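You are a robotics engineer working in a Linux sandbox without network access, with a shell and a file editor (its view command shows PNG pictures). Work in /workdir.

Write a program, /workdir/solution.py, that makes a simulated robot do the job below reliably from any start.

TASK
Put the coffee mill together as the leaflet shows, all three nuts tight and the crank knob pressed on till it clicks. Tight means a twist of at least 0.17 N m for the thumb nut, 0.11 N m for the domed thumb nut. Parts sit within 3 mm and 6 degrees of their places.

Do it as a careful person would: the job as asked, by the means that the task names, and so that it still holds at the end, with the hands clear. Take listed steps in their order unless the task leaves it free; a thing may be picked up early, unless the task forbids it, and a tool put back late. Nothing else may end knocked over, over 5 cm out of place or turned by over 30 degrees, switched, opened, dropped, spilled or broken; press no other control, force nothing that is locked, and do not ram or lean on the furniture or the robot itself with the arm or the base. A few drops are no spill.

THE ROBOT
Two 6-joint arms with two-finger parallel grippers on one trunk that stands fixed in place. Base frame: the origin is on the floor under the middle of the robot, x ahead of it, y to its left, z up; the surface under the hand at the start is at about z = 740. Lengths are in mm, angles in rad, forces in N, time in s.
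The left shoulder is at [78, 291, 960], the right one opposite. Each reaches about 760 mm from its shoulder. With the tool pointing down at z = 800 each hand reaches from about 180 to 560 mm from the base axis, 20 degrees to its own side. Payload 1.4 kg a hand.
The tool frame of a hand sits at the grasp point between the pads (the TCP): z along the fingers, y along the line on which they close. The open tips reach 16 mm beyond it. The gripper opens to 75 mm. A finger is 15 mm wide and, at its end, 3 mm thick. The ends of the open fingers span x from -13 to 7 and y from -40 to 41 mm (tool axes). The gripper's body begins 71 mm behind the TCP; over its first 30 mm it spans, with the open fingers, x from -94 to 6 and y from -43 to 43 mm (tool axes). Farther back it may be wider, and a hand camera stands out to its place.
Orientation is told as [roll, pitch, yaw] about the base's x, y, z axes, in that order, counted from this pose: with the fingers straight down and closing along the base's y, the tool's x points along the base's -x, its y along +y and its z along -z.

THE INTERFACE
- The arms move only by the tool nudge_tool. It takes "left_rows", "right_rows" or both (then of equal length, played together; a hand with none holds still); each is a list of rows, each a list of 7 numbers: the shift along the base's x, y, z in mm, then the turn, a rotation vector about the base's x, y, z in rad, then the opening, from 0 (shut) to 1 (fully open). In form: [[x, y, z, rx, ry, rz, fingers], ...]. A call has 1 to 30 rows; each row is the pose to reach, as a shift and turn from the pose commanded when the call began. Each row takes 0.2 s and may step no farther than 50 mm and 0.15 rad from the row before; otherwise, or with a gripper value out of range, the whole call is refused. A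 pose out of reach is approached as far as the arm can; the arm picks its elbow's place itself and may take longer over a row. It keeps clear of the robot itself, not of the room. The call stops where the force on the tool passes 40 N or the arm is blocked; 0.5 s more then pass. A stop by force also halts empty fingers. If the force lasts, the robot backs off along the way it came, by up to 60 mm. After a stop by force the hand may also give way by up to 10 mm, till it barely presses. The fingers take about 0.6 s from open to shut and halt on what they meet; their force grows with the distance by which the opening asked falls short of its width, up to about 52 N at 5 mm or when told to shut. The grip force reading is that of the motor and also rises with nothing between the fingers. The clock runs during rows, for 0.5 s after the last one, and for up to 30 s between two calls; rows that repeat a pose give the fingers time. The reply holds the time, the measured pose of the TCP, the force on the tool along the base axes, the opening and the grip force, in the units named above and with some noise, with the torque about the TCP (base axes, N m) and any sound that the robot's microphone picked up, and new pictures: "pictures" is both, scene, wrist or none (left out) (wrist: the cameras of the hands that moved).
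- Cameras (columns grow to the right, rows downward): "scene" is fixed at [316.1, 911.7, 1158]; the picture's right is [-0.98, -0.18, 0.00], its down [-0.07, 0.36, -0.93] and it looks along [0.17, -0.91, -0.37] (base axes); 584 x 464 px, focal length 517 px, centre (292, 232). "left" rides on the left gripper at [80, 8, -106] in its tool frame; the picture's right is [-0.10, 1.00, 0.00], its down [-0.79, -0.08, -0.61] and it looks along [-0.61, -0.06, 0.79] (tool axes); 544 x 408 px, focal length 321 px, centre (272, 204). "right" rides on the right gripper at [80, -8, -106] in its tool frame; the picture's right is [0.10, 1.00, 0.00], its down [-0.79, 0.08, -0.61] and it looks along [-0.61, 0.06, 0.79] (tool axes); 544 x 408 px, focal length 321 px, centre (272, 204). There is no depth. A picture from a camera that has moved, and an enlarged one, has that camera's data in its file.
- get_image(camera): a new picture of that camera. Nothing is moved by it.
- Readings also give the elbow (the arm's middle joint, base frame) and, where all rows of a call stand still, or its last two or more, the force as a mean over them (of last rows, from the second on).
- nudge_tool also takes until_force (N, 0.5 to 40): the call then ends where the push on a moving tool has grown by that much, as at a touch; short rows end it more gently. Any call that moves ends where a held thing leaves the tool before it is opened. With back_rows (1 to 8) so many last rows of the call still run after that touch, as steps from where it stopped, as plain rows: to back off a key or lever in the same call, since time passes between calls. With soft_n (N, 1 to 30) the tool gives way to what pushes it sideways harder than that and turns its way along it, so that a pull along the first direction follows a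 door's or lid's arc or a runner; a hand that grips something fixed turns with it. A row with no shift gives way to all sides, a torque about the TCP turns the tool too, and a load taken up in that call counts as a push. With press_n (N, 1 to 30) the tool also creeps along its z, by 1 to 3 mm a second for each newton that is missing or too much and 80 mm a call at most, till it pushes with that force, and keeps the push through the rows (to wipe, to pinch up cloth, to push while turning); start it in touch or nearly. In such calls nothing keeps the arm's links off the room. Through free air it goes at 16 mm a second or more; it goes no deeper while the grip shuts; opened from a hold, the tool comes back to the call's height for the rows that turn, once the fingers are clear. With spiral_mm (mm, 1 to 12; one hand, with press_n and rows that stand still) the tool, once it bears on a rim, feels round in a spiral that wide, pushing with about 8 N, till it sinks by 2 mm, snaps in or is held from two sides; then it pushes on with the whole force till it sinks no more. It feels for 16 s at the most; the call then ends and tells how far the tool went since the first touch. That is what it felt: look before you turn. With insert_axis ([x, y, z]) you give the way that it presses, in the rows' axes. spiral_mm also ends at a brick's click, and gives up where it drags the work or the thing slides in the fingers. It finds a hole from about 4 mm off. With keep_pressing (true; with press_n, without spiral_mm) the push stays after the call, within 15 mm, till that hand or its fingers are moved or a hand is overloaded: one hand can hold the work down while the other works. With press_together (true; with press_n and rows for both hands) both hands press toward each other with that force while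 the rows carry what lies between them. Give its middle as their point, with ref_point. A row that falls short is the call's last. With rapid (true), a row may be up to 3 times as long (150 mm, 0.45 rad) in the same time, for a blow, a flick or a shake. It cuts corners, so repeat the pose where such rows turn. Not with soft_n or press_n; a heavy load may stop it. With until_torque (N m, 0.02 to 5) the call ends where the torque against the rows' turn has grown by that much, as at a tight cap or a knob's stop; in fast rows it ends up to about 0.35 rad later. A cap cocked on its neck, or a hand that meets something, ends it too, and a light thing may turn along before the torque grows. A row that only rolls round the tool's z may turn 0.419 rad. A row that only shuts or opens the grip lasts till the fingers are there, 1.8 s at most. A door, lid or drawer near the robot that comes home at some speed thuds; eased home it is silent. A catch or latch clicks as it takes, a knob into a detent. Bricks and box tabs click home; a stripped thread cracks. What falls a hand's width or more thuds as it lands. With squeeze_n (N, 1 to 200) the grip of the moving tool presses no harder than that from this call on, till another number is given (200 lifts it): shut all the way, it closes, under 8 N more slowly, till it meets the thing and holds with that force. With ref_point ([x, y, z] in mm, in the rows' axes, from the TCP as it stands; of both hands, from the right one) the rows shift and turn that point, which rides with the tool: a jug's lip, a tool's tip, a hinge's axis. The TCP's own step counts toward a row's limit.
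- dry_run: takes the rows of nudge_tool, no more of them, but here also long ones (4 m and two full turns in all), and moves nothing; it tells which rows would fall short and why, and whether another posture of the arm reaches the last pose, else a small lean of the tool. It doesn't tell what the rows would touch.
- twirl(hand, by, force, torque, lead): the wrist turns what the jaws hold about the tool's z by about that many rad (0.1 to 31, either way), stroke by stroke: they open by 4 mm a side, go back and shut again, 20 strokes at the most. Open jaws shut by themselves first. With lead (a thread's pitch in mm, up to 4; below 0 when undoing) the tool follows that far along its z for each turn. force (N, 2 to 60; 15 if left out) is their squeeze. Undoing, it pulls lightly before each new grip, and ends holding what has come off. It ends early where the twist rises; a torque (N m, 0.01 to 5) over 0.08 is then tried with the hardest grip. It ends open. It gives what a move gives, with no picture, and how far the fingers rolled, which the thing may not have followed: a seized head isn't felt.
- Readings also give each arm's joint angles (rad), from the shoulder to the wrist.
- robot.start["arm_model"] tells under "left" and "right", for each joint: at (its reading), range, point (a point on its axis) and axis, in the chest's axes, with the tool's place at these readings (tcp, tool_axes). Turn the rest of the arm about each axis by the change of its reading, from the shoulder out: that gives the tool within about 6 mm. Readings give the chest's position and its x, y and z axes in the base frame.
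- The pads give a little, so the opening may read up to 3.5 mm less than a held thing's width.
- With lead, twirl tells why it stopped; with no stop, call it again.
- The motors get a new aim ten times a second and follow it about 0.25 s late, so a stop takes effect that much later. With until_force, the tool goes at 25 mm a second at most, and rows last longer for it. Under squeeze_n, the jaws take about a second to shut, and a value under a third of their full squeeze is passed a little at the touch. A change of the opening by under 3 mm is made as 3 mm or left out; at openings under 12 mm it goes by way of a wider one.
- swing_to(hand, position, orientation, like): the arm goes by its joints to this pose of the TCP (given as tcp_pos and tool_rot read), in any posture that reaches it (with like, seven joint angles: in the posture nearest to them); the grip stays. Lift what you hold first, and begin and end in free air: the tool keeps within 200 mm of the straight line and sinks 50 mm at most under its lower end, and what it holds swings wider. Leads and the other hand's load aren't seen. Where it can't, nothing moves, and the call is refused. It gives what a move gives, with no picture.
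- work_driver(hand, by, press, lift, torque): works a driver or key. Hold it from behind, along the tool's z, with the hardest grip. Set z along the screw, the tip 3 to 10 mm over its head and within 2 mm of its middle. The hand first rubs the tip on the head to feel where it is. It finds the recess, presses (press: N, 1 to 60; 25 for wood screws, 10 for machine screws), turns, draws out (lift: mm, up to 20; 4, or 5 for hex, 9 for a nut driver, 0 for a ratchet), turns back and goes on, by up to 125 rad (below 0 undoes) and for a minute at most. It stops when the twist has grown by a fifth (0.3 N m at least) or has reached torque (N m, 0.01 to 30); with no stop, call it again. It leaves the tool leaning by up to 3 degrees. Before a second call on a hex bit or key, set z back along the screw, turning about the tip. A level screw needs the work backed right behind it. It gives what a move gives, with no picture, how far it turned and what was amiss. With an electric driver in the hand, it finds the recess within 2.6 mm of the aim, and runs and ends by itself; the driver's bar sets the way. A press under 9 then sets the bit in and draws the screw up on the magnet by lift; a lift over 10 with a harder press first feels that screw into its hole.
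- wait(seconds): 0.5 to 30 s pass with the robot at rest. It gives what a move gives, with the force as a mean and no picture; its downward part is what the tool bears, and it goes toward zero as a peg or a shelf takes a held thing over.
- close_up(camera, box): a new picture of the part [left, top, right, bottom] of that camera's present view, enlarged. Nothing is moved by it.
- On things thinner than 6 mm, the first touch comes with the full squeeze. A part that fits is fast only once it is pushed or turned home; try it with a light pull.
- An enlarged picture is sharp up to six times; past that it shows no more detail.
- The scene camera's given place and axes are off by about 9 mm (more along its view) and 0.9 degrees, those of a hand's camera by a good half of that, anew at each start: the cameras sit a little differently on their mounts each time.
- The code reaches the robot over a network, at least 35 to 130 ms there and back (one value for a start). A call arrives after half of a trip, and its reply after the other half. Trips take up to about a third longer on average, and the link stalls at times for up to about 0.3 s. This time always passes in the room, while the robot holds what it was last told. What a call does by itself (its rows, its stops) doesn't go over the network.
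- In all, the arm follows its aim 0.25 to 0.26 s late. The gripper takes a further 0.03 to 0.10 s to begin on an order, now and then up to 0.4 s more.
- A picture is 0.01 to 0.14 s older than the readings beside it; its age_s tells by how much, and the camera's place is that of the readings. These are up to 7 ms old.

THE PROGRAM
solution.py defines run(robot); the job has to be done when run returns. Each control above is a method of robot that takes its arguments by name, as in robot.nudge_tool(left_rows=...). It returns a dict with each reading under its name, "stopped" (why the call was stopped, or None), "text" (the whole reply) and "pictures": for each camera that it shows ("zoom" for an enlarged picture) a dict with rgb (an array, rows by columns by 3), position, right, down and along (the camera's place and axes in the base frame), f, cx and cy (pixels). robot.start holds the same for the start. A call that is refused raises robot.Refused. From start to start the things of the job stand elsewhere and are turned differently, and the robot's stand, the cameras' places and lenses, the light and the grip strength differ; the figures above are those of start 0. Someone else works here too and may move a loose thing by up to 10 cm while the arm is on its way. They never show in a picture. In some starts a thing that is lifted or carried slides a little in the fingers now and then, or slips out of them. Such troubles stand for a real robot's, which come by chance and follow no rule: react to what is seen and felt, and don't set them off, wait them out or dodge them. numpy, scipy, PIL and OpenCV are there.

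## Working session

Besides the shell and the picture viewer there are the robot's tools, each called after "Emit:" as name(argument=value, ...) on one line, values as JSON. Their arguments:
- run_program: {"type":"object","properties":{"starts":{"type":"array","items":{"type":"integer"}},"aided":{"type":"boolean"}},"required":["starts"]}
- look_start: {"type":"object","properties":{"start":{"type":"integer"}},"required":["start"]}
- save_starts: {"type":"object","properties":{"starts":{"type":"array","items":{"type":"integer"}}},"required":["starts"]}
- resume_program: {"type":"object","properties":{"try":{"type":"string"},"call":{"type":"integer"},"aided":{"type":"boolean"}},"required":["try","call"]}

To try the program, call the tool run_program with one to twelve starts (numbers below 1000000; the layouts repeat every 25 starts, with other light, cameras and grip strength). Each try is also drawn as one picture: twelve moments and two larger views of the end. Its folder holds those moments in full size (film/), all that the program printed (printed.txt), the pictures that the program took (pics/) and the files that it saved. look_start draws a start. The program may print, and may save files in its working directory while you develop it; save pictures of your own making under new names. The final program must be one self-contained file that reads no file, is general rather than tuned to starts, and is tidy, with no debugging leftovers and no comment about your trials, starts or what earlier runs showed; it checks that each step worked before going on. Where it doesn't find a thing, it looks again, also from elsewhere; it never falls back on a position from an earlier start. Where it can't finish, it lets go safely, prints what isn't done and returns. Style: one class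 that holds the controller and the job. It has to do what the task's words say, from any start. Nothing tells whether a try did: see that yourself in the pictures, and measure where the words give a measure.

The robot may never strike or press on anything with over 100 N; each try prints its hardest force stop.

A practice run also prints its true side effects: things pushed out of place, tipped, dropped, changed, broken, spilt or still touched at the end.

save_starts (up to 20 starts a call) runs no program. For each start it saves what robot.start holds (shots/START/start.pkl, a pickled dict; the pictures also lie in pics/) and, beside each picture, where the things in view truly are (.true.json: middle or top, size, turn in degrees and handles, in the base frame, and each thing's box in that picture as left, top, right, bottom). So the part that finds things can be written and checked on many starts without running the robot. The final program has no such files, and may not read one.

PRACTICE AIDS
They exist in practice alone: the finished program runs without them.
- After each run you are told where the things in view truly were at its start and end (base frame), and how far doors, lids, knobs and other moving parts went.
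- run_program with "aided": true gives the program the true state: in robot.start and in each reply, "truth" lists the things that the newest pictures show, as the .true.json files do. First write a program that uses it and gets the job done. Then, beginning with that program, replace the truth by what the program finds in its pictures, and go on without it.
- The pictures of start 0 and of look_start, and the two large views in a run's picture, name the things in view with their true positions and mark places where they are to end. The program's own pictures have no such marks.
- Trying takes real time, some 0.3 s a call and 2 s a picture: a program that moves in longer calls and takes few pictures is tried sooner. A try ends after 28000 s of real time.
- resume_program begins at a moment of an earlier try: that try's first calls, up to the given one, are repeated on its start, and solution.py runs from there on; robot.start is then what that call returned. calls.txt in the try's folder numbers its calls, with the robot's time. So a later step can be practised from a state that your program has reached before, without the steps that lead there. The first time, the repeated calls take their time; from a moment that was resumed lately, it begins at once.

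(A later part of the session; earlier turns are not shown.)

View /workdir/viz/m.png

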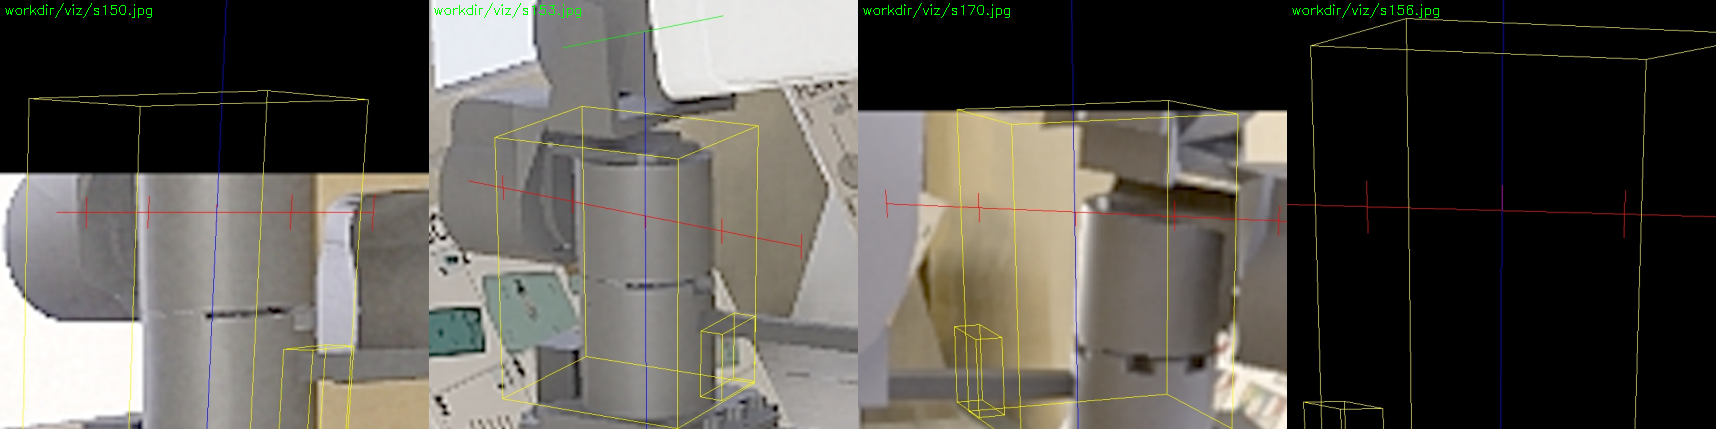

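```bash
cd /workdir && wc -l src/*.py && cat src/a_geom.py src/b_arm.py
```

```text
   271 src/a_geom.py
   156 src/b_arm.py
   227 src/c_vis.py
   183 src/c_wfind.py
   149 src/c_xgrip.py
   218 src/d_core.py
   134 src/dev.py
   118 src/e_plan.py
   305 src/f_find.py
   389 src/g_carry.py
   402 src/h_fit.py
    99 src/i_job.py
  2651 total
"""Put the coffee mill together.

The parts are found by fitting their outlines to the hand cameras' pictures, and the same
pictures calibrate the arms.  Lengths are in mm, angles in rad, poses are 4 x 4 matrices.
"""
import contextlib
import copy
import functools
import itertools
import math

import cv2
import numpy as np
from scipy.spatial import ConvexHull, cKDTree
from scipy.spatial.transform import Rotation

TABLE = 740.0
DEG = math.pi / 180


class Record:
    """Named values that belong together."""

    def __init__(self, **values):
        vars(self).update(values)


# ---------------------------------------------------------------- poses

def shift(x=0.0, y=0.0, z=0.0):
    pose = np.eye(4)
    pose[:3, 3] = x, y, z
    return pose


def turn(axis, angle):
    """A turn about the x, y or z axis (0, 1 or 2)."""
    i, j = (axis + 1) % 3, (axis + 2) % 3
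    pose = np.eye(4)
    pose[i, i] = pose[j, j] = math.cos(angle)
    pose[j, i] = math.sin(angle)
    pose[i, j] = -pose[j, i]
    return pose


def placed(position, rotation):
    pose = shift(*position)
    pose[:3, :3] = rotation
    return pose


def standing(x, y, z, yaw=0.0):
    return shift(x, y, z) @ turn(2, yaw)


def inverse(pose):
    return placed(-pose[:3, :3].T @ pose[:3, 3], pose[:3, :3].T)


def carry(pose, points):
    return np.asarray(points, float) @ pose[:3, :3].T + pose[:3, 3]


def displaced(pose, twist):
    """The pose after a shift and a turn about its own origin, both in the outer axes."""
    rotation = cv2.Rodrigues(np.array(twist[3:], float))[0]
    return placed(pose[:3, 3] + twist[:3], rotation @ pose[:3, :3])


def twist_between(start, end):
    rotation = Rotation.from_matrix(end[:3, :3] @ start[:3, :3].T).as_rotvec()
    return np.r_[end[:3, 3] - start[:3, 3], rotation]


def raised(pose, height):
    return shift(z=height) @ pose


def yaw_of(pose):
    return math.atan2(pose[1, 0] - pose[0, 1], pose[0, 0] + pose[1, 1])


def lean_of(pose):
    return math.acos(np.clip(pose[2, 2], -1, 1))


def upright(pose):
    return standing(*pose[:3, 3], yaw_of(pose))


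def fallen(pose):
    return lean_of(pose) > 0.6


def resting(pose):
    """The pose of a thing on the table, rid of what a fit leaves of a tilt: it stands, or lies with its y level."""
    return standing(*pose[:3, 3], math.atan2(-pose[0, 1], pose[1, 1])) @ turn(1, lean_of(pose) * fallen(pose))


def wrapped(angle, period=2 * math.pi):
    return (angle + period / 2) % period - period / 2


def length(vector):
    return float(np.linalg.norm(vector))


def both_axes(rotation):
    """Turns twists, where the rotation turns vectors."""
    return np.kron(np.eye(2), rotation)


def pointing(yaw=0.0, pitch=0.0, roll=0.0):
    """A hand's orientation: fingers down at zero, swung away from the camera by pitch."""
    return turn(2, yaw) @ turn(1, -pitch) @ turn(0, roll) @ turn(1, math.pi)


def tool_pose(reply, side):
    rotation = Rotation.from_euler('xyz', reply[f'{side}_tool_rot']).as_matrix()
    return placed(reply[f'{side}_tcp_pos'], rotation) @ pointing()


def camera_pose(picture):
    axes = np.array([picture[name] for name in ('right', 'down', 'along')]).T
    return placed(picture['position'], Rotation.from_matrix(axes).as_matrix())


# ---------------------------------------------------------------- solids

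def box(x0, x1, y0, y1, z0, z1):
    return Record(round=False, low=np.array([x0, y0, z0], float), high=np.array([x1, y1, z1], float))


def lathe(profile, frame=np.eye(4), rims=None):
    """A solid of revolution from (radius, z) pairs; rims names those that are sharp edges."""
    r, z = np.array(profile, float).T
    return Record(round=True, r=r, z=z, frame=frame, rims=range(len(r)) if rims is None else rims)


def disc(radius, z0, z1, x=0.0, y=0.0):
    return lathe([(radius, z0), (radius, z1)], shift(x, y))


def inside(solid, points, margin):
    if not solid.round:
        return ((points > solid.low - margin) & (points < solid.high + margin)).all(-1)
    local = carry(inverse(solid.frame), points)
    z = local[..., 2]
    near = np.hypot(local[..., 0], local[..., 1]) < np.interp(z, solid.z, solid.r) + margin
    return near & (z > solid.z[0] - margin) & (z < solid.z[-1] + margin)


def filled(shape, points, margin=-0.15):
    result = np.zeros(points.shape[:-1], bool)
    for solid in shape.solids:
        result |= inside(solid, points, margin)
    for hole in shape.holes:
        result &= ~inside(hole, points, -margin)
    return result


def segment(a, b, step):
    """Points along a straight edge, and its direction at each."""
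    size = length(b - a)
    count = round(size / step)
    share = (np.arange(count) + 0.5) / max(count, 1)
    return a + (b - a) * share[:, None], np.tile((b - a) / max(size, 1e-9), (count, 1))


def circle(radius, z, step):
    angle = np.linspace(0, 2 * math.pi, max(12, int(2 * math.pi * radius / step)), endpoint=False)
    cos, sin = np.cos(angle), np.sin(angle)
    return np.c_[radius * cos, radius * sin, np.full(len(angle), z)], np.c_[-sin, cos, 0 * cos]


def solid_edges(solid, eye, step):
    """The sharp edges of a solid and, if an eye is given, its contours as seen from there."""
    if not solid.round:
        corners = [np.array(c) for c in itertools.product(*zip(solid.low, solid.high))]
        return [segment(a, b, step) for a, b in itertools.combinations(corners, 2) if (a != b).sum() == 1]
    r, z = solid.r, solid.z
    found = [circle(r[i], z[i], step) for i in solid.rims]
    if eye is not None:
        eye = carry(inverse(solid.frame), eye)
        for i in np.flatnonzero(np.diff(z) > 0.5):
            cos = (r[i] + (r[i + 1] - r[i]) / (z[i + 1] - z[i]) * (eye[2] - z[i])) / (length(eye[:2]) + 1e-6)
            for side in (-1, 1) if abs(cos) < 1 else ():
                angle = math.atan2(eye[1], eye[0]) + side * math.acos(cos)
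                out = np.array([math.cos(angle), math.sin(angle)])
                found.append(segment(np.r_[out * r[i], z[i]], np.r_[out * r[i + 1], z[i + 1]], step))
        for i in sorted(set(range(1, len(r) - 1)) - set(solid.rims)):
            points, directions = circle(r[i], z[i], step)
            outward, up = ((eye - points) * points)[:, :2].sum(1) / r[i], eye[2] - z[i]
            below, above = (outward * (z[j + 1] - z[j]) > up * (r[j + 1] - r[j]) for j in (i - 1, i))
            found.append((points[below != above], directions[below != above]))
    return [(carry(solid.frame, p), d @ solid.frame[:3, :3].T) for p, d in found]


def shape_edges(shape, eye, step):
    found = [e for s in shape.solids for e in solid_edges(s, eye, step)]
    found += [e for s in shape.holes for e in solid_edges(s, None, step)]
    return np.concatenate([e[0] for e in found]), np.concatenate([e[1] for e in found])


def solid_skin(solid, step):
    """Points all over the surface of a solid."""
    def spread(a, b):
        return np.linspace(a, b, 2 + int(np.linalg.norm(np.subtract(b, a)) / step))
    if not solid.round:
        grid = np.stack(np.meshgrid(*map(spread, solid.low, solid.high)), -1).reshape(-1, 3)
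        return grid[~inside(solid, grid, -0.01)]
    profile = np.c_[np.r_[0, solid.r, 0], np.r_[solid.z[0], solid.z, solid.z[-1]]]
    rings = [circle(r, z, step)[0] for a, b in zip(profile, profile[1:]) for r, z in spread(a, b)[1:]]
    return carry(solid.frame, np.concatenate(rings))


def make_shape(solids, holes=(), step=4.0):
    shape = Record(solids=list(solids), holes=list(holes))
    skin = np.concatenate([solid_skin(s, step) for s in shape.solids + shape.holes])
    shape.skin = skin[filled(shape, skin, 0.05)]
    shape.pieces = [points[ConvexHull(points).vertices] for points in (solid_skin(s, 6) for s in shape.solids)]
    shape.low, shape.high = shape.skin.min(0), shape.skin.max(0)
    shape.middle = (shape.low + shape.high) / 2
    shape.reach = np.linalg.norm(shape.skin - shape.middle, axis=1).max() + 1
    corners = shape.skin[ConvexHull(shape.skin[:, :2]).vertices]
    shape.outline = np.concatenate([np.linspace(a, b, 1 + int(length(b - a) / 12), endpoint=False)
                                    for a, b in zip(corners, np.roll(corners, 1, 0))])
    return shape


# ---------------------------------------------------------------- the mill's parts

STUDS = [(52.5, 52.5), (-52.5, -52.5)]
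FRONTWARD = shift(z=23) @ turn(0, math.pi / 2)
CRANK_ARM = 84.5
SHAPES = {
    'case': make_shape(
        [box(-73, 73, -73, 73, 0.2, 8.8), box(-65, 65, -65, 65, 8.8, 89), box(-25.5, 25.5, -65.3, -65, 58, 76)]
        + [disc(2.9, 89, 107.5, *stud) for stud in STUDS],
        [box(-30.4, 30.4, -65, 32, 8.8, 51), disc(22.5, 77, 89), disc(5.7, 58, 77)], step=5),
    'drawer': make_shape(
        [box(-29, 29, -33, 62, 0.3, 39.5), box(-35, 35, -40, -33, 0.3, 46.3),
         lathe([(3.7, 40), (3.7, 53.5)], FRONTWARD), lathe([(8.5, 53.5), (8.5, 61.7)], FRONTWARD)],
        [box(-25, 25, -33, 58.5, 4, 39.5)]),
    'ring': make_shape([disc(21.9, 0.3, 23.7)], [lathe([(14.4, 0.3), (14.4, 20.8), (17.5, 23.7)])]),
    'spindle': make_shape(
        [disc(4.9, 0.3, 17), lathe([(13.7, 17), (7.5, 37.3)]), disc(4.9, 37.3, 102.5),
         box(-3.4, 3.4, -3.4, 3.4, 102.5, 113.2), disc(3, 113.2, 129.6)], step=3),
    'hopper': make_shape(
        [box(-63, 63, -63, 63, 0.2, 3.5), lathe([(26, 3.5), (38.3, 31), (38.4, 40.2)], rims=[0, 2])],
        [lathe([(21.7, 0.2), (35.2, 31), (35.3, 40.2)], rims=[0, 2])]
        + [disc(3.6, 0.2, 3.5, *stud) for stud in STUDS]),
    'nut': make_shape([disc(7.9, 0.3, 12.4), disc(11, 12.4, 23.7)], [disc(3.2, 0.3, 23.7)], step=3),
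    'lid': make_shape([disc(30, 0.3, 5.6), disc(39.5, 5.6, 9.2), disc(10.9, 9.2, 22)], [disc(5.5, 0.3, 22)]),
    'bush': make_shape([disc(9, 0.5, 9.5)], [disc(5.55, 0.5, 9.5)], step=3),
    'wheel': make_shape([disc(18, 0.5, 7.5)], [disc(5.55, 0.5, 7.5)]),
    'crank': make_shape(
        [disc(10.8, 0.3, 10), box(8, 79, -5.5, 5.5, 0.3, 6), disc(8.9, 0.3, 6.3, CRANK_ARM),
         disc(3.9, 6.3, 20.8, CRANK_ARM)], [box(-3.8, 3.8, -3.8, 3.8, 0.3, 10)], step=3),
    'washer': make_shape([disc(10, 0.5, 2.5)], [disc(3.55, 0.5, 2.5)], step=3),
    'dome': make_shape(
        [disc(12, 0.3, 14.4), lathe([(9.4, 14.4), (8.2, 18.5), (5, 22), (0.1, 23)], rims=[0])], step=3),
    'knob': make_shape(
        [lathe([(8.7, 0.3), (9.9, 7), (13.5, 14), (14.9, 20), (14.6, 26), (10.3, 31), (8.2, 33)], rims=[0, 6])], step=3),
    'block': make_shape([box(-25, 25, -76, 24, 0.3, 25), box(-3.5, 3.5, -67, -37, 25, 33)]),
    'rack': make_shape(
        [box(-127, 127, -44, 44, 0.3, 20)] + [disc(6, 20, 125 if x > 100 else 98, x, y)
                                              for x in range(-105, 106, 42) for y in (-22, 22)], step=7),
}


# ---------------------------------------------------------------- the arms

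AXES = [2, 1, 1, 1, 0, 2]
SHOULDER = np.eye(6)[1]
LINKS = [shift(20, 0, 0), shift(0, 0, 264), shift(245, 0, 60), shift(0, 0, -74), np.eye(4),
         shift(-44, 0, -166.3) @ turn(1, math.pi)]
LOWEST = np.array([-2.5, -1.536, -1.536, -3.107, -1.536, -2.06])
HIGHEST = np.array([2.5, 2.059, 1.483, -0.035, 1.536, 2.06])
# How far a joint's aim must lead it, forward and backward, before friction lets it follow.
LEAD_UP = np.array([6, 13, 12.5, 9, 9.3, 6.6]) * 1e-3
LEAD_DOWN = np.array([6.3, 21, 14, 10, 6.6, 6]) * 1e-3
# The joints' stiffness, in N mm per rad.
STIFFNESS = np.array([80, 80, 80, 40, 10, 5]) * 1e3
# Backlash between a joint's reading and its link; gravity takes up most of it in the middle joints.
PLAY = np.array([4, 0, 1, 1, 3, 2]) * 1e-3
# An arm's calibration: shift and tilt of its foot, zero of each joint, place of the camera.
CALIBRATION_MEAN = np.r_[0, 0, 0, 0, -0.015, np.zeros(12)]
CALIBRATION_SPREAD = np.r_[[6] * 3, [0.012] * 2, [0.03] * 6, [4.5] * 3, [0.005] * 3]
# A clearance beyond which more is of no use.
AMPLE = 24.0


def joint_frames(foot, angles):
    """The frame of each joint, and last that of the tool."""
    frames = [foot]
    for axis, angle, link in zip(AXES, angles, LINKS):
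        frames.append(frames[-1] @ turn(axis, angle) @ link)
    return frames


def joint_angles(foot, tool, zeros=0.0):
    """The angles that put the tool at this pose, and how far their readings stay inside the range."""
    wrist = inverse(foot) @ tool @ inverse(LINKS[5])
    x, y, z = wrist[:3, 3]
    swing = math.atan2(y, x)
    r = turn(2, -swing) @ wrist
    pitch = math.atan2(r[0, 2], r[2, 2])
    out, up = math.hypot(x, y) - 20 + 74 * math.sin(pitch), z + 74 * math.cos(pitch)
    upper, fore, span = 264, math.hypot(245, 60), math.hypot(out, up)
    cos = (span ** 2 - upper ** 2 - fore ** 2) / (2 * upper * fore)
    bend = math.acos(max(-1, min(0.998, cos)))
    shoulder = math.atan2(out, up) - math.atan2(fore * math.sin(bend), upper + fore * math.cos(bend))
    elbow = bend - math.atan2(245, 60)
    angles = np.array([swing, shoulder, elbow, pitch - shoulder - elbow,
                       -math.asin(max(-1, min(1, r[1, 2]))), math.atan2(r[1, 0], r[1, 1])])
    room = min((angles - zeros - LOWEST).min(), (HIGHEST + zeros - angles).min(), (upper + fore - 3 - span) / 100)
    return angles, room


def joint_effects(frames, point):
    """The twist of a point on the hand for a turn of each joint, as columns."""
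    axes = np.array([f[:3, axis] for f, axis in zip(frames, AXES)])
    pivots = np.array([f[:3, 3] for f in frames[:6]])
    return np.r_[np.cross(axes, point - pivots).T, axes.T]


def rigid_effects(pivot, axes, point):
    """The twist of a point for shifts along, and turns about, axes through a pivot, as columns."""
    return np.block([[axes, np.cross(axes.T, point - pivot).T], [np.zeros((3, 3)), axes]])


def joint_leads(angles, way):
    """How far each aim must lead its joint; the shoulder's friction grows with the arm's reach."""
    reach = joint_frames(np.eye(4), angles)[4][:2, 3]
    return np.where(way > 0, LEAD_UP, -LEAD_DOWN) * np.r_[1, np.clip(length(reach) / 325, 0.75, 1.5), np.ones(4)]


def true_foot(arm):
    return displaced(arm.foot, np.r_[arm.calibration[:5], 0])


def camera_mount(arm):
    return displaced(arm.mount, arm.calibration[11:])


def link_angles(arm, readings, push):
    return readings + arm.calibration[5:11] - PLAY * push


def body_distance(points):
    """The least distance from the points to what the robot keeps free round its platform and its arms' feet."""
    x, y, z = points[:, 0], np.abs(points[:, 1]), points[:, 2]
    platform = np.linalg.norm(np.maximum([x - 161, y - 430, z - 856], 0), axis=0)
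    foot = np.linalg.norm(np.maximum([np.hypot(x - 60, y - 300) - 58, z - 973], 0), axis=0)
    return min(platform.min(), foot.min())


def behind_platform(points, eye):
    """Which of the points the edge of the robot's platform hides from the eye."""
    share = (838 - eye[2]) / np.minimum(points[..., 2] - eye[2], -1e-3)
    return (share > 0) & (share < 1) & (eye[0] + share * (points[..., 0] - eye[0]) < 172)


@functools.lru_cache(maxsize=None)
def hand_hulls(opening):
    """The hand as convex pieces in the tool frame: corner points and face planes of each."""
    def slab(x0, x1, y0, y1, z0, z1):
        return list(itertools.product((x0, x1), (y0, y1), (z0, z1)))
    # Sections of a finger: z, far edge, and thickness at the near and at the far edge.
    sections = [(15.5, -4.5, 2.3, 2.3), (-12.7, -28, 7.5, 5), (-36, -50, 17, 8), (-49, -94, 23, 12),
                (-57, -94, 23, 23)]
    pieces = []
    for side in (-1, 1):
        for pair in zip(sections, sections[1:]):
            pieces.append([(x, side * (opening / 2 + w), z) for z, far, near_w, far_w in pair
                           for x, w in ((8, 0), (8, near_w), (far, 0), (far, far_w))])
    camera = [(x, y, z) for x, z in ((70, -115), (90, -98), (107, -120), (86, -137)) for y in (-23, 23)]
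    pieces += [slab(-96, 8, -44, 44, -90, -57), slab(-94, -10, -35, 35, -200, -90),
               slab(-10, 0, -15, 15, -126, -98) + camera]
    return [Record(corners=np.array(p, float), planes=np.unique(ConvexHull(p).equations.round(5), axis=0))
            for p in pieces]


@functools.lru_cache(maxsize=None)
def hand_wires(opening, with_camera):
    """Points all over the hand."""
    return np.unique(np.concatenate([np.linspace(a, b, 5) for hull in hand_hulls(opening)[:None if with_camera else -1]
                                     for a, b in itertools.combinations(hull.corners, 2)]).round(), axis=0)


def within(points, corners, margin):
    """The points that lie in the box round the corners, widened by a margin."""
    for axis, low, high in zip((2, 1, 0), corners.min(0)[::-1] - margin, corners.max(0)[::-1] + margin):
        points = points.compress((points[:, axis] > low) & (points[:, axis] < high), axis=0)
    return points


def crosses(start, end, cloud):
    """Whether the straight line between two points passes through the cloud."""
    near = within(cloud, np.array([start, end]), 4) - start
    return bool((np.linalg.norm(np.cross(near, end - start), axis=1) < 4 * length(end - start)).any())


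def hull_distance(hulls, points):
    """The least distance, or a little less, from the pieces to any of the points; AMPLE at the most."""
    least = AMPLE
    for hull in hulls:
        near = within(points, hull.corners, least + 1)
        if len(near):
            least = min(least, max(0.0, (hull.planes[:, :3] @ near.T + hull.planes[:, 3:]).max(0).min()))
    return least


def behind_hulls(hulls, points, eye, margin):
    """Which of the points one of the pieces hides from the eye."""
    hidden = np.zeros(len(points), bool)
    for hull in hulls:
        at_point = points @ hull.planes[:, :3].T + hull.planes[:, 3] - margin
        rate = hull.planes[:, :3] @ eye + hull.planes[:, 3] - margin - at_point
        crossing = -at_point / np.where(np.abs(rate) < 1e-9, 1e-9, rate)
        enter = np.where(rate < 0, crossing, 0).max(1)
        leave = np.where(rate >= 0, crossing, 1).min(1)
        hidden |= np.maximum(enter, 0) < np.minimum(leave, 1)
    return hidden
```

```bash
cd /workdir && cat src/d_core.py src/e_plan.py
```

```text
# ---------------------------------------------------------------- the controller and the job

class Setback(Exception):
    """A step did not work out."""


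class DeadEnd(Setback):
    """No way was found to do a step within the present safety margins."""


class MillBuilder:
    def __init__(self, robot):
        self.robot = robot
        self.arms = [self.make_arm(side, sign) for side, sign in (('left', 1), ('right', -1))]
        self.things = {}
        self.seen = []
        self.bench = None
        self.back = math.inf
        self.sites = {}
        self.disturbed = False
        self.setbacks = 0
        self.shyness = 0.0
        self.caution = 1.0
        self.dice = np.random.default_rng(0)
        self.take_readings(robot.start)
        for arm in self.arms:
            arm.aim = arm.readings.copy()
            arm.asked = arm.opening

    def make_arm(self, side, sign):
        start = self.robot.start
        foot = np.add(start['arm_model'][side]['point'][0], start['chest position'])
        return Record(side=side, sign=sign, foot=shift(foot[0], foot[1], start['chest position'][2]),
                      mount=inverse(tool_pose(start, side)) @ camera_pose(start['pictures'][side]),
                      calibration=CALIBRATION_MEAN.copy(), push=np.zeros(6), doubt=np.full(6, 0.002 ** 2), fingers=None,
                      weight=0.0, sag=np.zeros(6), held=None, grasp=None, grip=None, origin=None, retreat=None)

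    # ------------------------------------------------------------ talking to the robot

    def call(self, control, **arguments):
        try:
            reply = getattr(self.robot, control)(**arguments)
        except self.robot.Refused as refusal:
            raise Setback(f'{control} was refused: {refusal}') from None
        self.take_readings(reply)
        return reply

    def take_readings(self, reply):
        for arm in self.arms:
            if f'{arm.side}_tcp_pos' in reply:
                arm.readings = joint_angles(arm.foot, tool_pose(reply, arm.side))[0]
                arm.opening = reply[f'{arm.side}_opening']
                arm.twist = reply[f'{arm.side}_wrist_torque'][2]

    def angles(self, arm):
        return link_angles(arm, arm.readings, arm.push)

    def hand(self, arm, angles=None):
        """The hand's true pose, as far as the calibration knows it."""
        return joint_frames(true_foot(arm), self.angles(arm) if angles is None else angles)[-1]

    def solve(self, arm, pose):
        return joint_angles(true_foot(arm), pose, arm.calibration[5:11])

    def other(self, arm):
        return self.arms[arm is self.arms[0]]

    # ------------------------------------------------------------ moving

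    def drive(self, arm, path, opening=None, touching=False, rest=1, **options):
        """Lead the links through a list of joint angles, allowing for friction and backlash."""
        opening = arm.asked if opening is None else opening
        last, aim, aims = self.angles(arm), arm.aim, []
        origin, push, way = arm.readings.copy(), arm.push.copy(), np.zeros(6)
        expected, pace = arm.readings, 0.0
        for target in path:
            moving = np.abs(target - last) > 2e-4
            back = moving & (np.sign(target - last) == -way)
            origin[back], push[back] = expected[back], way[back]
            way = np.where(moving, np.sign(target - last), way)
            pace = max(0.6 * pace, np.abs(target - last).max())
            last = np.where(moving, target, last)
            expected = np.where(moving, target - arm.calibration[5:11] + way * PLAY, expected)
            aim = np.where(moving, expected + joint_leads(target, way), aim)
            aims.append(aim)
        reply = self.send(arm, aims + [aim] * rest, opening, **options)
        moved = arm.readings - origin
        arm.push = np.clip(push + moved / np.maximum(PLAY, 1e-4), -1, 1)
        arm.doubt = arm.doubt + 0.0005 ** 2 + (0.004 * min(1, np.abs(moved[1:5]).max())) ** 2
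        if not touching:
            gain = (np.abs(moved) > 0.006) * arm.doubt / (arm.doubt + (0.003 + 0.1 * pace) ** 2)
            arm.aim, arm.doubt = arm.aim + gain * (arm.readings - expected), arm.doubt * (1 - gain)
        return reply

    def sag(self, arm, aim):
        """How far the weight that the hand bears bends each joint."""
        frames = joint_frames(arm.foot, aim)
        middle = carry(frames[-1] @ arm.grasp, arm.held.shape.middle) if arm.held else np.zeros(3)
        return arm.weight * joint_effects(frames, middle)[2] / STIFFNESS

    def send(self, arm, aims, opening, **options):
        """Command joint aims, with the sag made up for, in rows and calls of a length that the robot takes."""
        commands, stride = [arm.aim + arm.sag], 3 if options.get('rapid') else 1
        for aim in aims:
            last, goal = commands[-1], aim + self.sag(arm, aim)
            step = twist_between(joint_frames(arm.foot, last)[-1], joint_frames(arm.foot, goal)[-1])
            count = 1 + int(max(length(step[:3]) / 46, length(step[3:]) / 0.14) / stride)
            commands += list(np.linspace(last, goal, count + 1)[1:])
        for first in range(0, len(commands) - 1, 30):
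            start, *poses = [joint_frames(arm.foot, command)[-1] for command in commands[first:first + 31]]
            rows = [twist_between(start, pose).tolist() + [float(min(opening / 75, 1))] for pose in poses]
            reply = self.call('nudge_tool', **{f'{arm.side}_rows': rows}, **options)
            arm.sag, arm.asked = self.sag(arm, aims[-1]), opening
            arm.aim = commands[first + len(rows)] - arm.sag
            if reply['stopped'] or 'out of reach' in reply['text'] or 'would meet' in reply['text']:
                arm.aim, arm.doubt = arm.readings - arm.sag, arm.doubt + 0.015 ** 2
                self.shyness += 9 * ("the robot's body" in reply['text'])
                if reply['stopped'] or len(aims) > 1:
                    raise Setback(reply['stopped'] or f'the {arm.side} arm fell short')
        return reply

    def bear(self, arm, weight):
        """Take up or give up a weight; the aim is less sure after that."""
        change, arm.weight = abs(weight - arm.weight), weight
        arm.doubt = arm.doubt + (0.002 + 0.001 * change) ** 2
        self.send(arm, [arm.aim] * (3 if change > 2 else 1), arm.asked)

    def line(self, arm, start, end, pace):
        """Joint angles along the straight way between two poses of the hand, or None if out of reach."""
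        twist = twist_between(start, end)
        count = 1 + int(max(length(twist[:3]) / pace, length(twist[3:]) / 0.1))
        solved = [self.solve(arm, displaced(start, twist * (i + 1) / count)) for i in range(count)]
        return [angles for angles, _ in solved] if min(room for _, room in solved) > -0.01 else None

    def go(self, arm, goal, pace, **options):
        """Move the hand straight to the goal, by `pace` mm a row."""
        path = self.line(arm, self.hand(arm), goal, pace)
        if path is None:
            raise Setback(f'the {arm.side} hand cannot reach its goal')
        return self.drive(arm, path, **options)

    def arrive(self, arm, goal):
        """Go slowly down to a goal nearby; the shoulder alone makes up for what friction leaves of the way."""
        aim = goal
        for trial in range(4):
            self.go(arm, aim, 4)
            for _ in range(2):
                above = (self.hand(arm) - goal)[2, 3]
                if above > 2:
                    step = min(above, 8) / length((goal - arm.foot)[:2, 3])
                    self.send(arm, [arm.aim + step * SHOULDER] * 2, arm.asked)
            miss = (goal - self.hand(arm))[:3, 3]
            if max(abs(miss[2]) / 2.5, length(miss[:2]) / 3) < 1 + 0.3 * trial:
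                return
            aim = shift(*0.5 * miss) @ aim
            self.go(arm, raised(aim, 15), 6)
        raise Setback(f'the {arm.side} hand does not get to its goal')

    def follow(self, arm, poses, **options):
        solved = [self.solve(arm, pose) for pose in poses]
        if min(room for _, room in solved) < -0.01:
            raise Setback(f'the {arm.side} hand cannot reach its goal')
        return self.drive(arm, [angles for angles, _ in solved], **options)

    def grip(self, arm, opening, **options):
        return self.send(arm, [arm.aim], opening, **options)

    # ------------------------------------------------------------ what is known of the things

    def add(self, name, pose):
        kind = name.split()[-1]
        self.things[name] = Record(name=name, kind=kind, shape=SHAPES[kind], pose=pose, host=None, seat=None,
                                   lost=False, fitted=False, done=False, turned=0.0, decoys=[])
        return self.things[name]

    def put(self, thing, pose, host=None):
        """Note where a thing is, and on what; whatever rides on it goes along."""
        thing.pose, thing.host = pose, host
        thing.seat = inverse(host.pose) @ pose if host else None
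        for rider in self.things.values():
            if rider.host is thing:
                self.put(rider, pose @ rider.seat, thing)

    def lose(self, thing):
        thing.lost = self.disturbed = True
        thing.fitted = False
        thing.decoys.append(thing.pose[:2, 3].copy())
        self.put(thing, thing.pose)

    def doubts(self, thing, pose):
        """How often a thing has been missed at this place."""
        return sum(length(pose[:2, 3] - decoy) < 12 for decoy in thing.decoys)

    def parts(self):
        return [self.things[name] for name in FITTINGS]

    def family(self, thing):
        """The thing and all that rides on it."""
        return [thing] + [member for rider in self.things.values() if rider.host is thing
                          for member in self.family(rider)]

    def body(self, thing):
        return [(member.shape, inverse(thing.pose) @ member.pose) for member in self.family(thing)]

    def scenery(self, *left_out):
        """The (shape, pose) of everything but the families of the given things."""
        for arm in self.arms:
            if arm.held:
                self.put(arm.held, self.hand(arm) @ arm.grasp)
        names = {member.name for thing in left_out for member in self.family(thing)}
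        return [(thing.shape, thing.pose) for thing in self.things.values() if thing.name not in names]

    def loose(self):
        """The things that stand on the table by themselves."""
        return [thing for thing in self.things.values()
                if thing.host is None and not any(arm.held is thing for arm in self.arms)]

    # ------------------------------------------------------------ keeping clear

    def cloud(self, *left_out):
        """Points on all things but the given ones."""
        return np.concatenate([np.zeros((1, 3))] + [carry(pose, shape.skin) for shape, pose in self.scenery(*left_out)])

    def partner_cloud(self, arm):
        partner = self.other(arm)
        return carry(self.hand(partner), hand_wires(round(partner.opening), True))

    def leaflet_distance(self, points):
        """The leaflet leans back from just behind the farthest part."""
        return ((self.back - points[:, 0]) * math.cos(25 * DEG) + (points[:, 2] - TABLE) * math.sin(25 * DEG)).min()

    def clearance(self, arm, pose, opening, cloud):
        """How far the hand stays from the cloud, the table, the leaflet and the robot; -1 where it cannot go."""
        angles, room = self.solve(arm, pose)
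        if room < 0.01 + 0.03 * self.caution:
            return -1.0
        hulls, wires = hand_hulls(round(opening)), hand_wires(round(opening), False)
        read = joint_frames(arm.foot, angles - arm.calibration[5:11])[-1]
        body = math.inf if read[0, 3] > 420 else -4 * self.caution + min(
            body_distance(carry(read, wires)) - 5, body_distance(carry(read, [(87, 9 * arm.sign, -124)])) - 21)
        if body < self.shyness:
            return -1.0
        corners = np.concatenate([hull.corners for hull in hulls])
        outer = carry(pose, corners)
        bulk = outer[corners[:, 2] < -30]
        return min(hull_distance(hulls, carry(inverse(pose), within(cloud, outer, AMPLE))), bulk[:, 2].min() - TABLE,
                   self.leaflet_distance(bulk), body - self.shyness)

    def load_clearance(self, arm, pose, tree):
        """How far the held thing stays from the points of the tree and from the rest; -1 if it leans too far."""
        if arm.held is None:
            return AMPLE
        pose = pose @ arm.grasp
        if arm.held.kind == 'case' and lean_of(pose) > 12 * DEG:
            return -1.0
        skin = np.concatenate([carry(pose @ place, shape.skin[::3]) for shape, place in self.body(arm.held)])
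        return min(tree.query(skin, distance_upper_bound=AMPLE)[0].min(), skin[:, 2].min() - TABLE,
                   body_distance(skin), self.leaflet_distance(skin), AMPLE)

    def routes(self, arm, start, goal, aside, gap):
        """Ways between two sets of joint angles, the lowest first: up, across and down.

        Each step up may stray by `aside` mm, to where the gap to the things about is widest.
        """
        def climb(angles):
            path = [angles]
            for _ in range(13):
                pose = self.hand(arm, path[-1])
                steps = [self.solve(arm, shift(x, y, 15) @ pose)
                         for x, y in itertools.product((0, -aside, aside) if aside else [0], repeat=2)]
                steps = [step for step, room in steps if room > 0.03]
                if not steps:
                    break
                path.append(max(steps, key=gap))
            return path

        def between(a, b):
            return list(np.linspace(a, b, 2 + int(np.abs(b - a).max() / 0.04)))[1:]

        ups, downs = climb(start), climb(goal)
        options = [(up + down + 60 * swing, up, down, swing) for swing in (0, 0.12, 0.25, 0.4)
                   for up, down in itertools.product((0, 3, 6, 9, 13), repeat=2)]
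        for _, up, down, swing in sorted(options):
            first, last = ups[:up + 1], downs[down::-1]
            a, b = first[-1] - swing * SHOULDER, last[0] - swing * SHOULDER
            yield first + between(first[-1], a) + between(a, b) + between(b, last[0]) + last[1:]
            straight = None if swing else self.line(arm, self.hand(arm, a), self.hand(arm, b), 15)
            if straight:
                yield first + straight + last[1:]

    def travel(self, arm, goal, opening=None, **options):
        """Move the hand, with what it holds, to the goal by a way that keeps clear of everything."""
        opening = arm.asked if opening is None else opening
        width = arm.opening if arm.held else opening
        cloud = np.r_[self.cloud(*[arm.held] if arm.held else []), self.partner_cloud(arm)]
        tree = cKDTree(cloud)
        start, (end, _) = self.angles(arm), self.solve(arm, goal)
        known = {}

        def free(angles):
            key = angles.round(3).tobytes()
            if key not in known:
                pose = self.hand(arm, angles)
                known[key] = pose[:3, 3], min(self.clearance(arm, pose, width, cloud),
                                              self.load_clearance(arm, pose, tree))
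            return known[key]

        def safe(angles, margin):
            position, room = free(angles)
            return room >= min(margin, *[max(min(gap, 0), gap - 2) + 0.2 * max(0.0, length(position - place) - 30)
                                         for place, gap in (free(start), free(end))])

        for margin, aside in itertools.product((22, 12, 2 + 4 * self.caution), (0, 10)) if free(end)[1] >= 0 else ():
            for path in self.routes(arm, start, end, aside, lambda angles: free(angles)[1]):
                if all(safe(angles, margin) for angles in path[::4] + path):
                    return self.drive(arm, self.thinned(arm, path), opening, **options)
        raise DeadEnd(f'no clear way for the {arm.side} hand')

    def thinned(self, arm, path):
        """As few of the path's steps as keep the hand's pace moderate."""
        kept, last = [], self.hand(arm, path[0])
        for angles in path[1:-1]:
            pose = self.hand(arm, angles)
            step = twist_between(last, pose)
            if length(step[:3]) > 22 or length(step[3:]) > 0.075:
                kept.append(angles)
                last = pose
        last = kept[-1] if kept else path[0]
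        return kept + [last + (path[-1] - last) * share for share in (0.55, 0.85, 1)]

    def park(self, arm):
        place = shift(240, 430 * arm.sign, 985) @ pointing(0.5 * arm.sign, 0.1)
        if length(self.hand(arm)[:3, 3] - place[:3, 3]) > 40:
            self.travel(arm, place)
```

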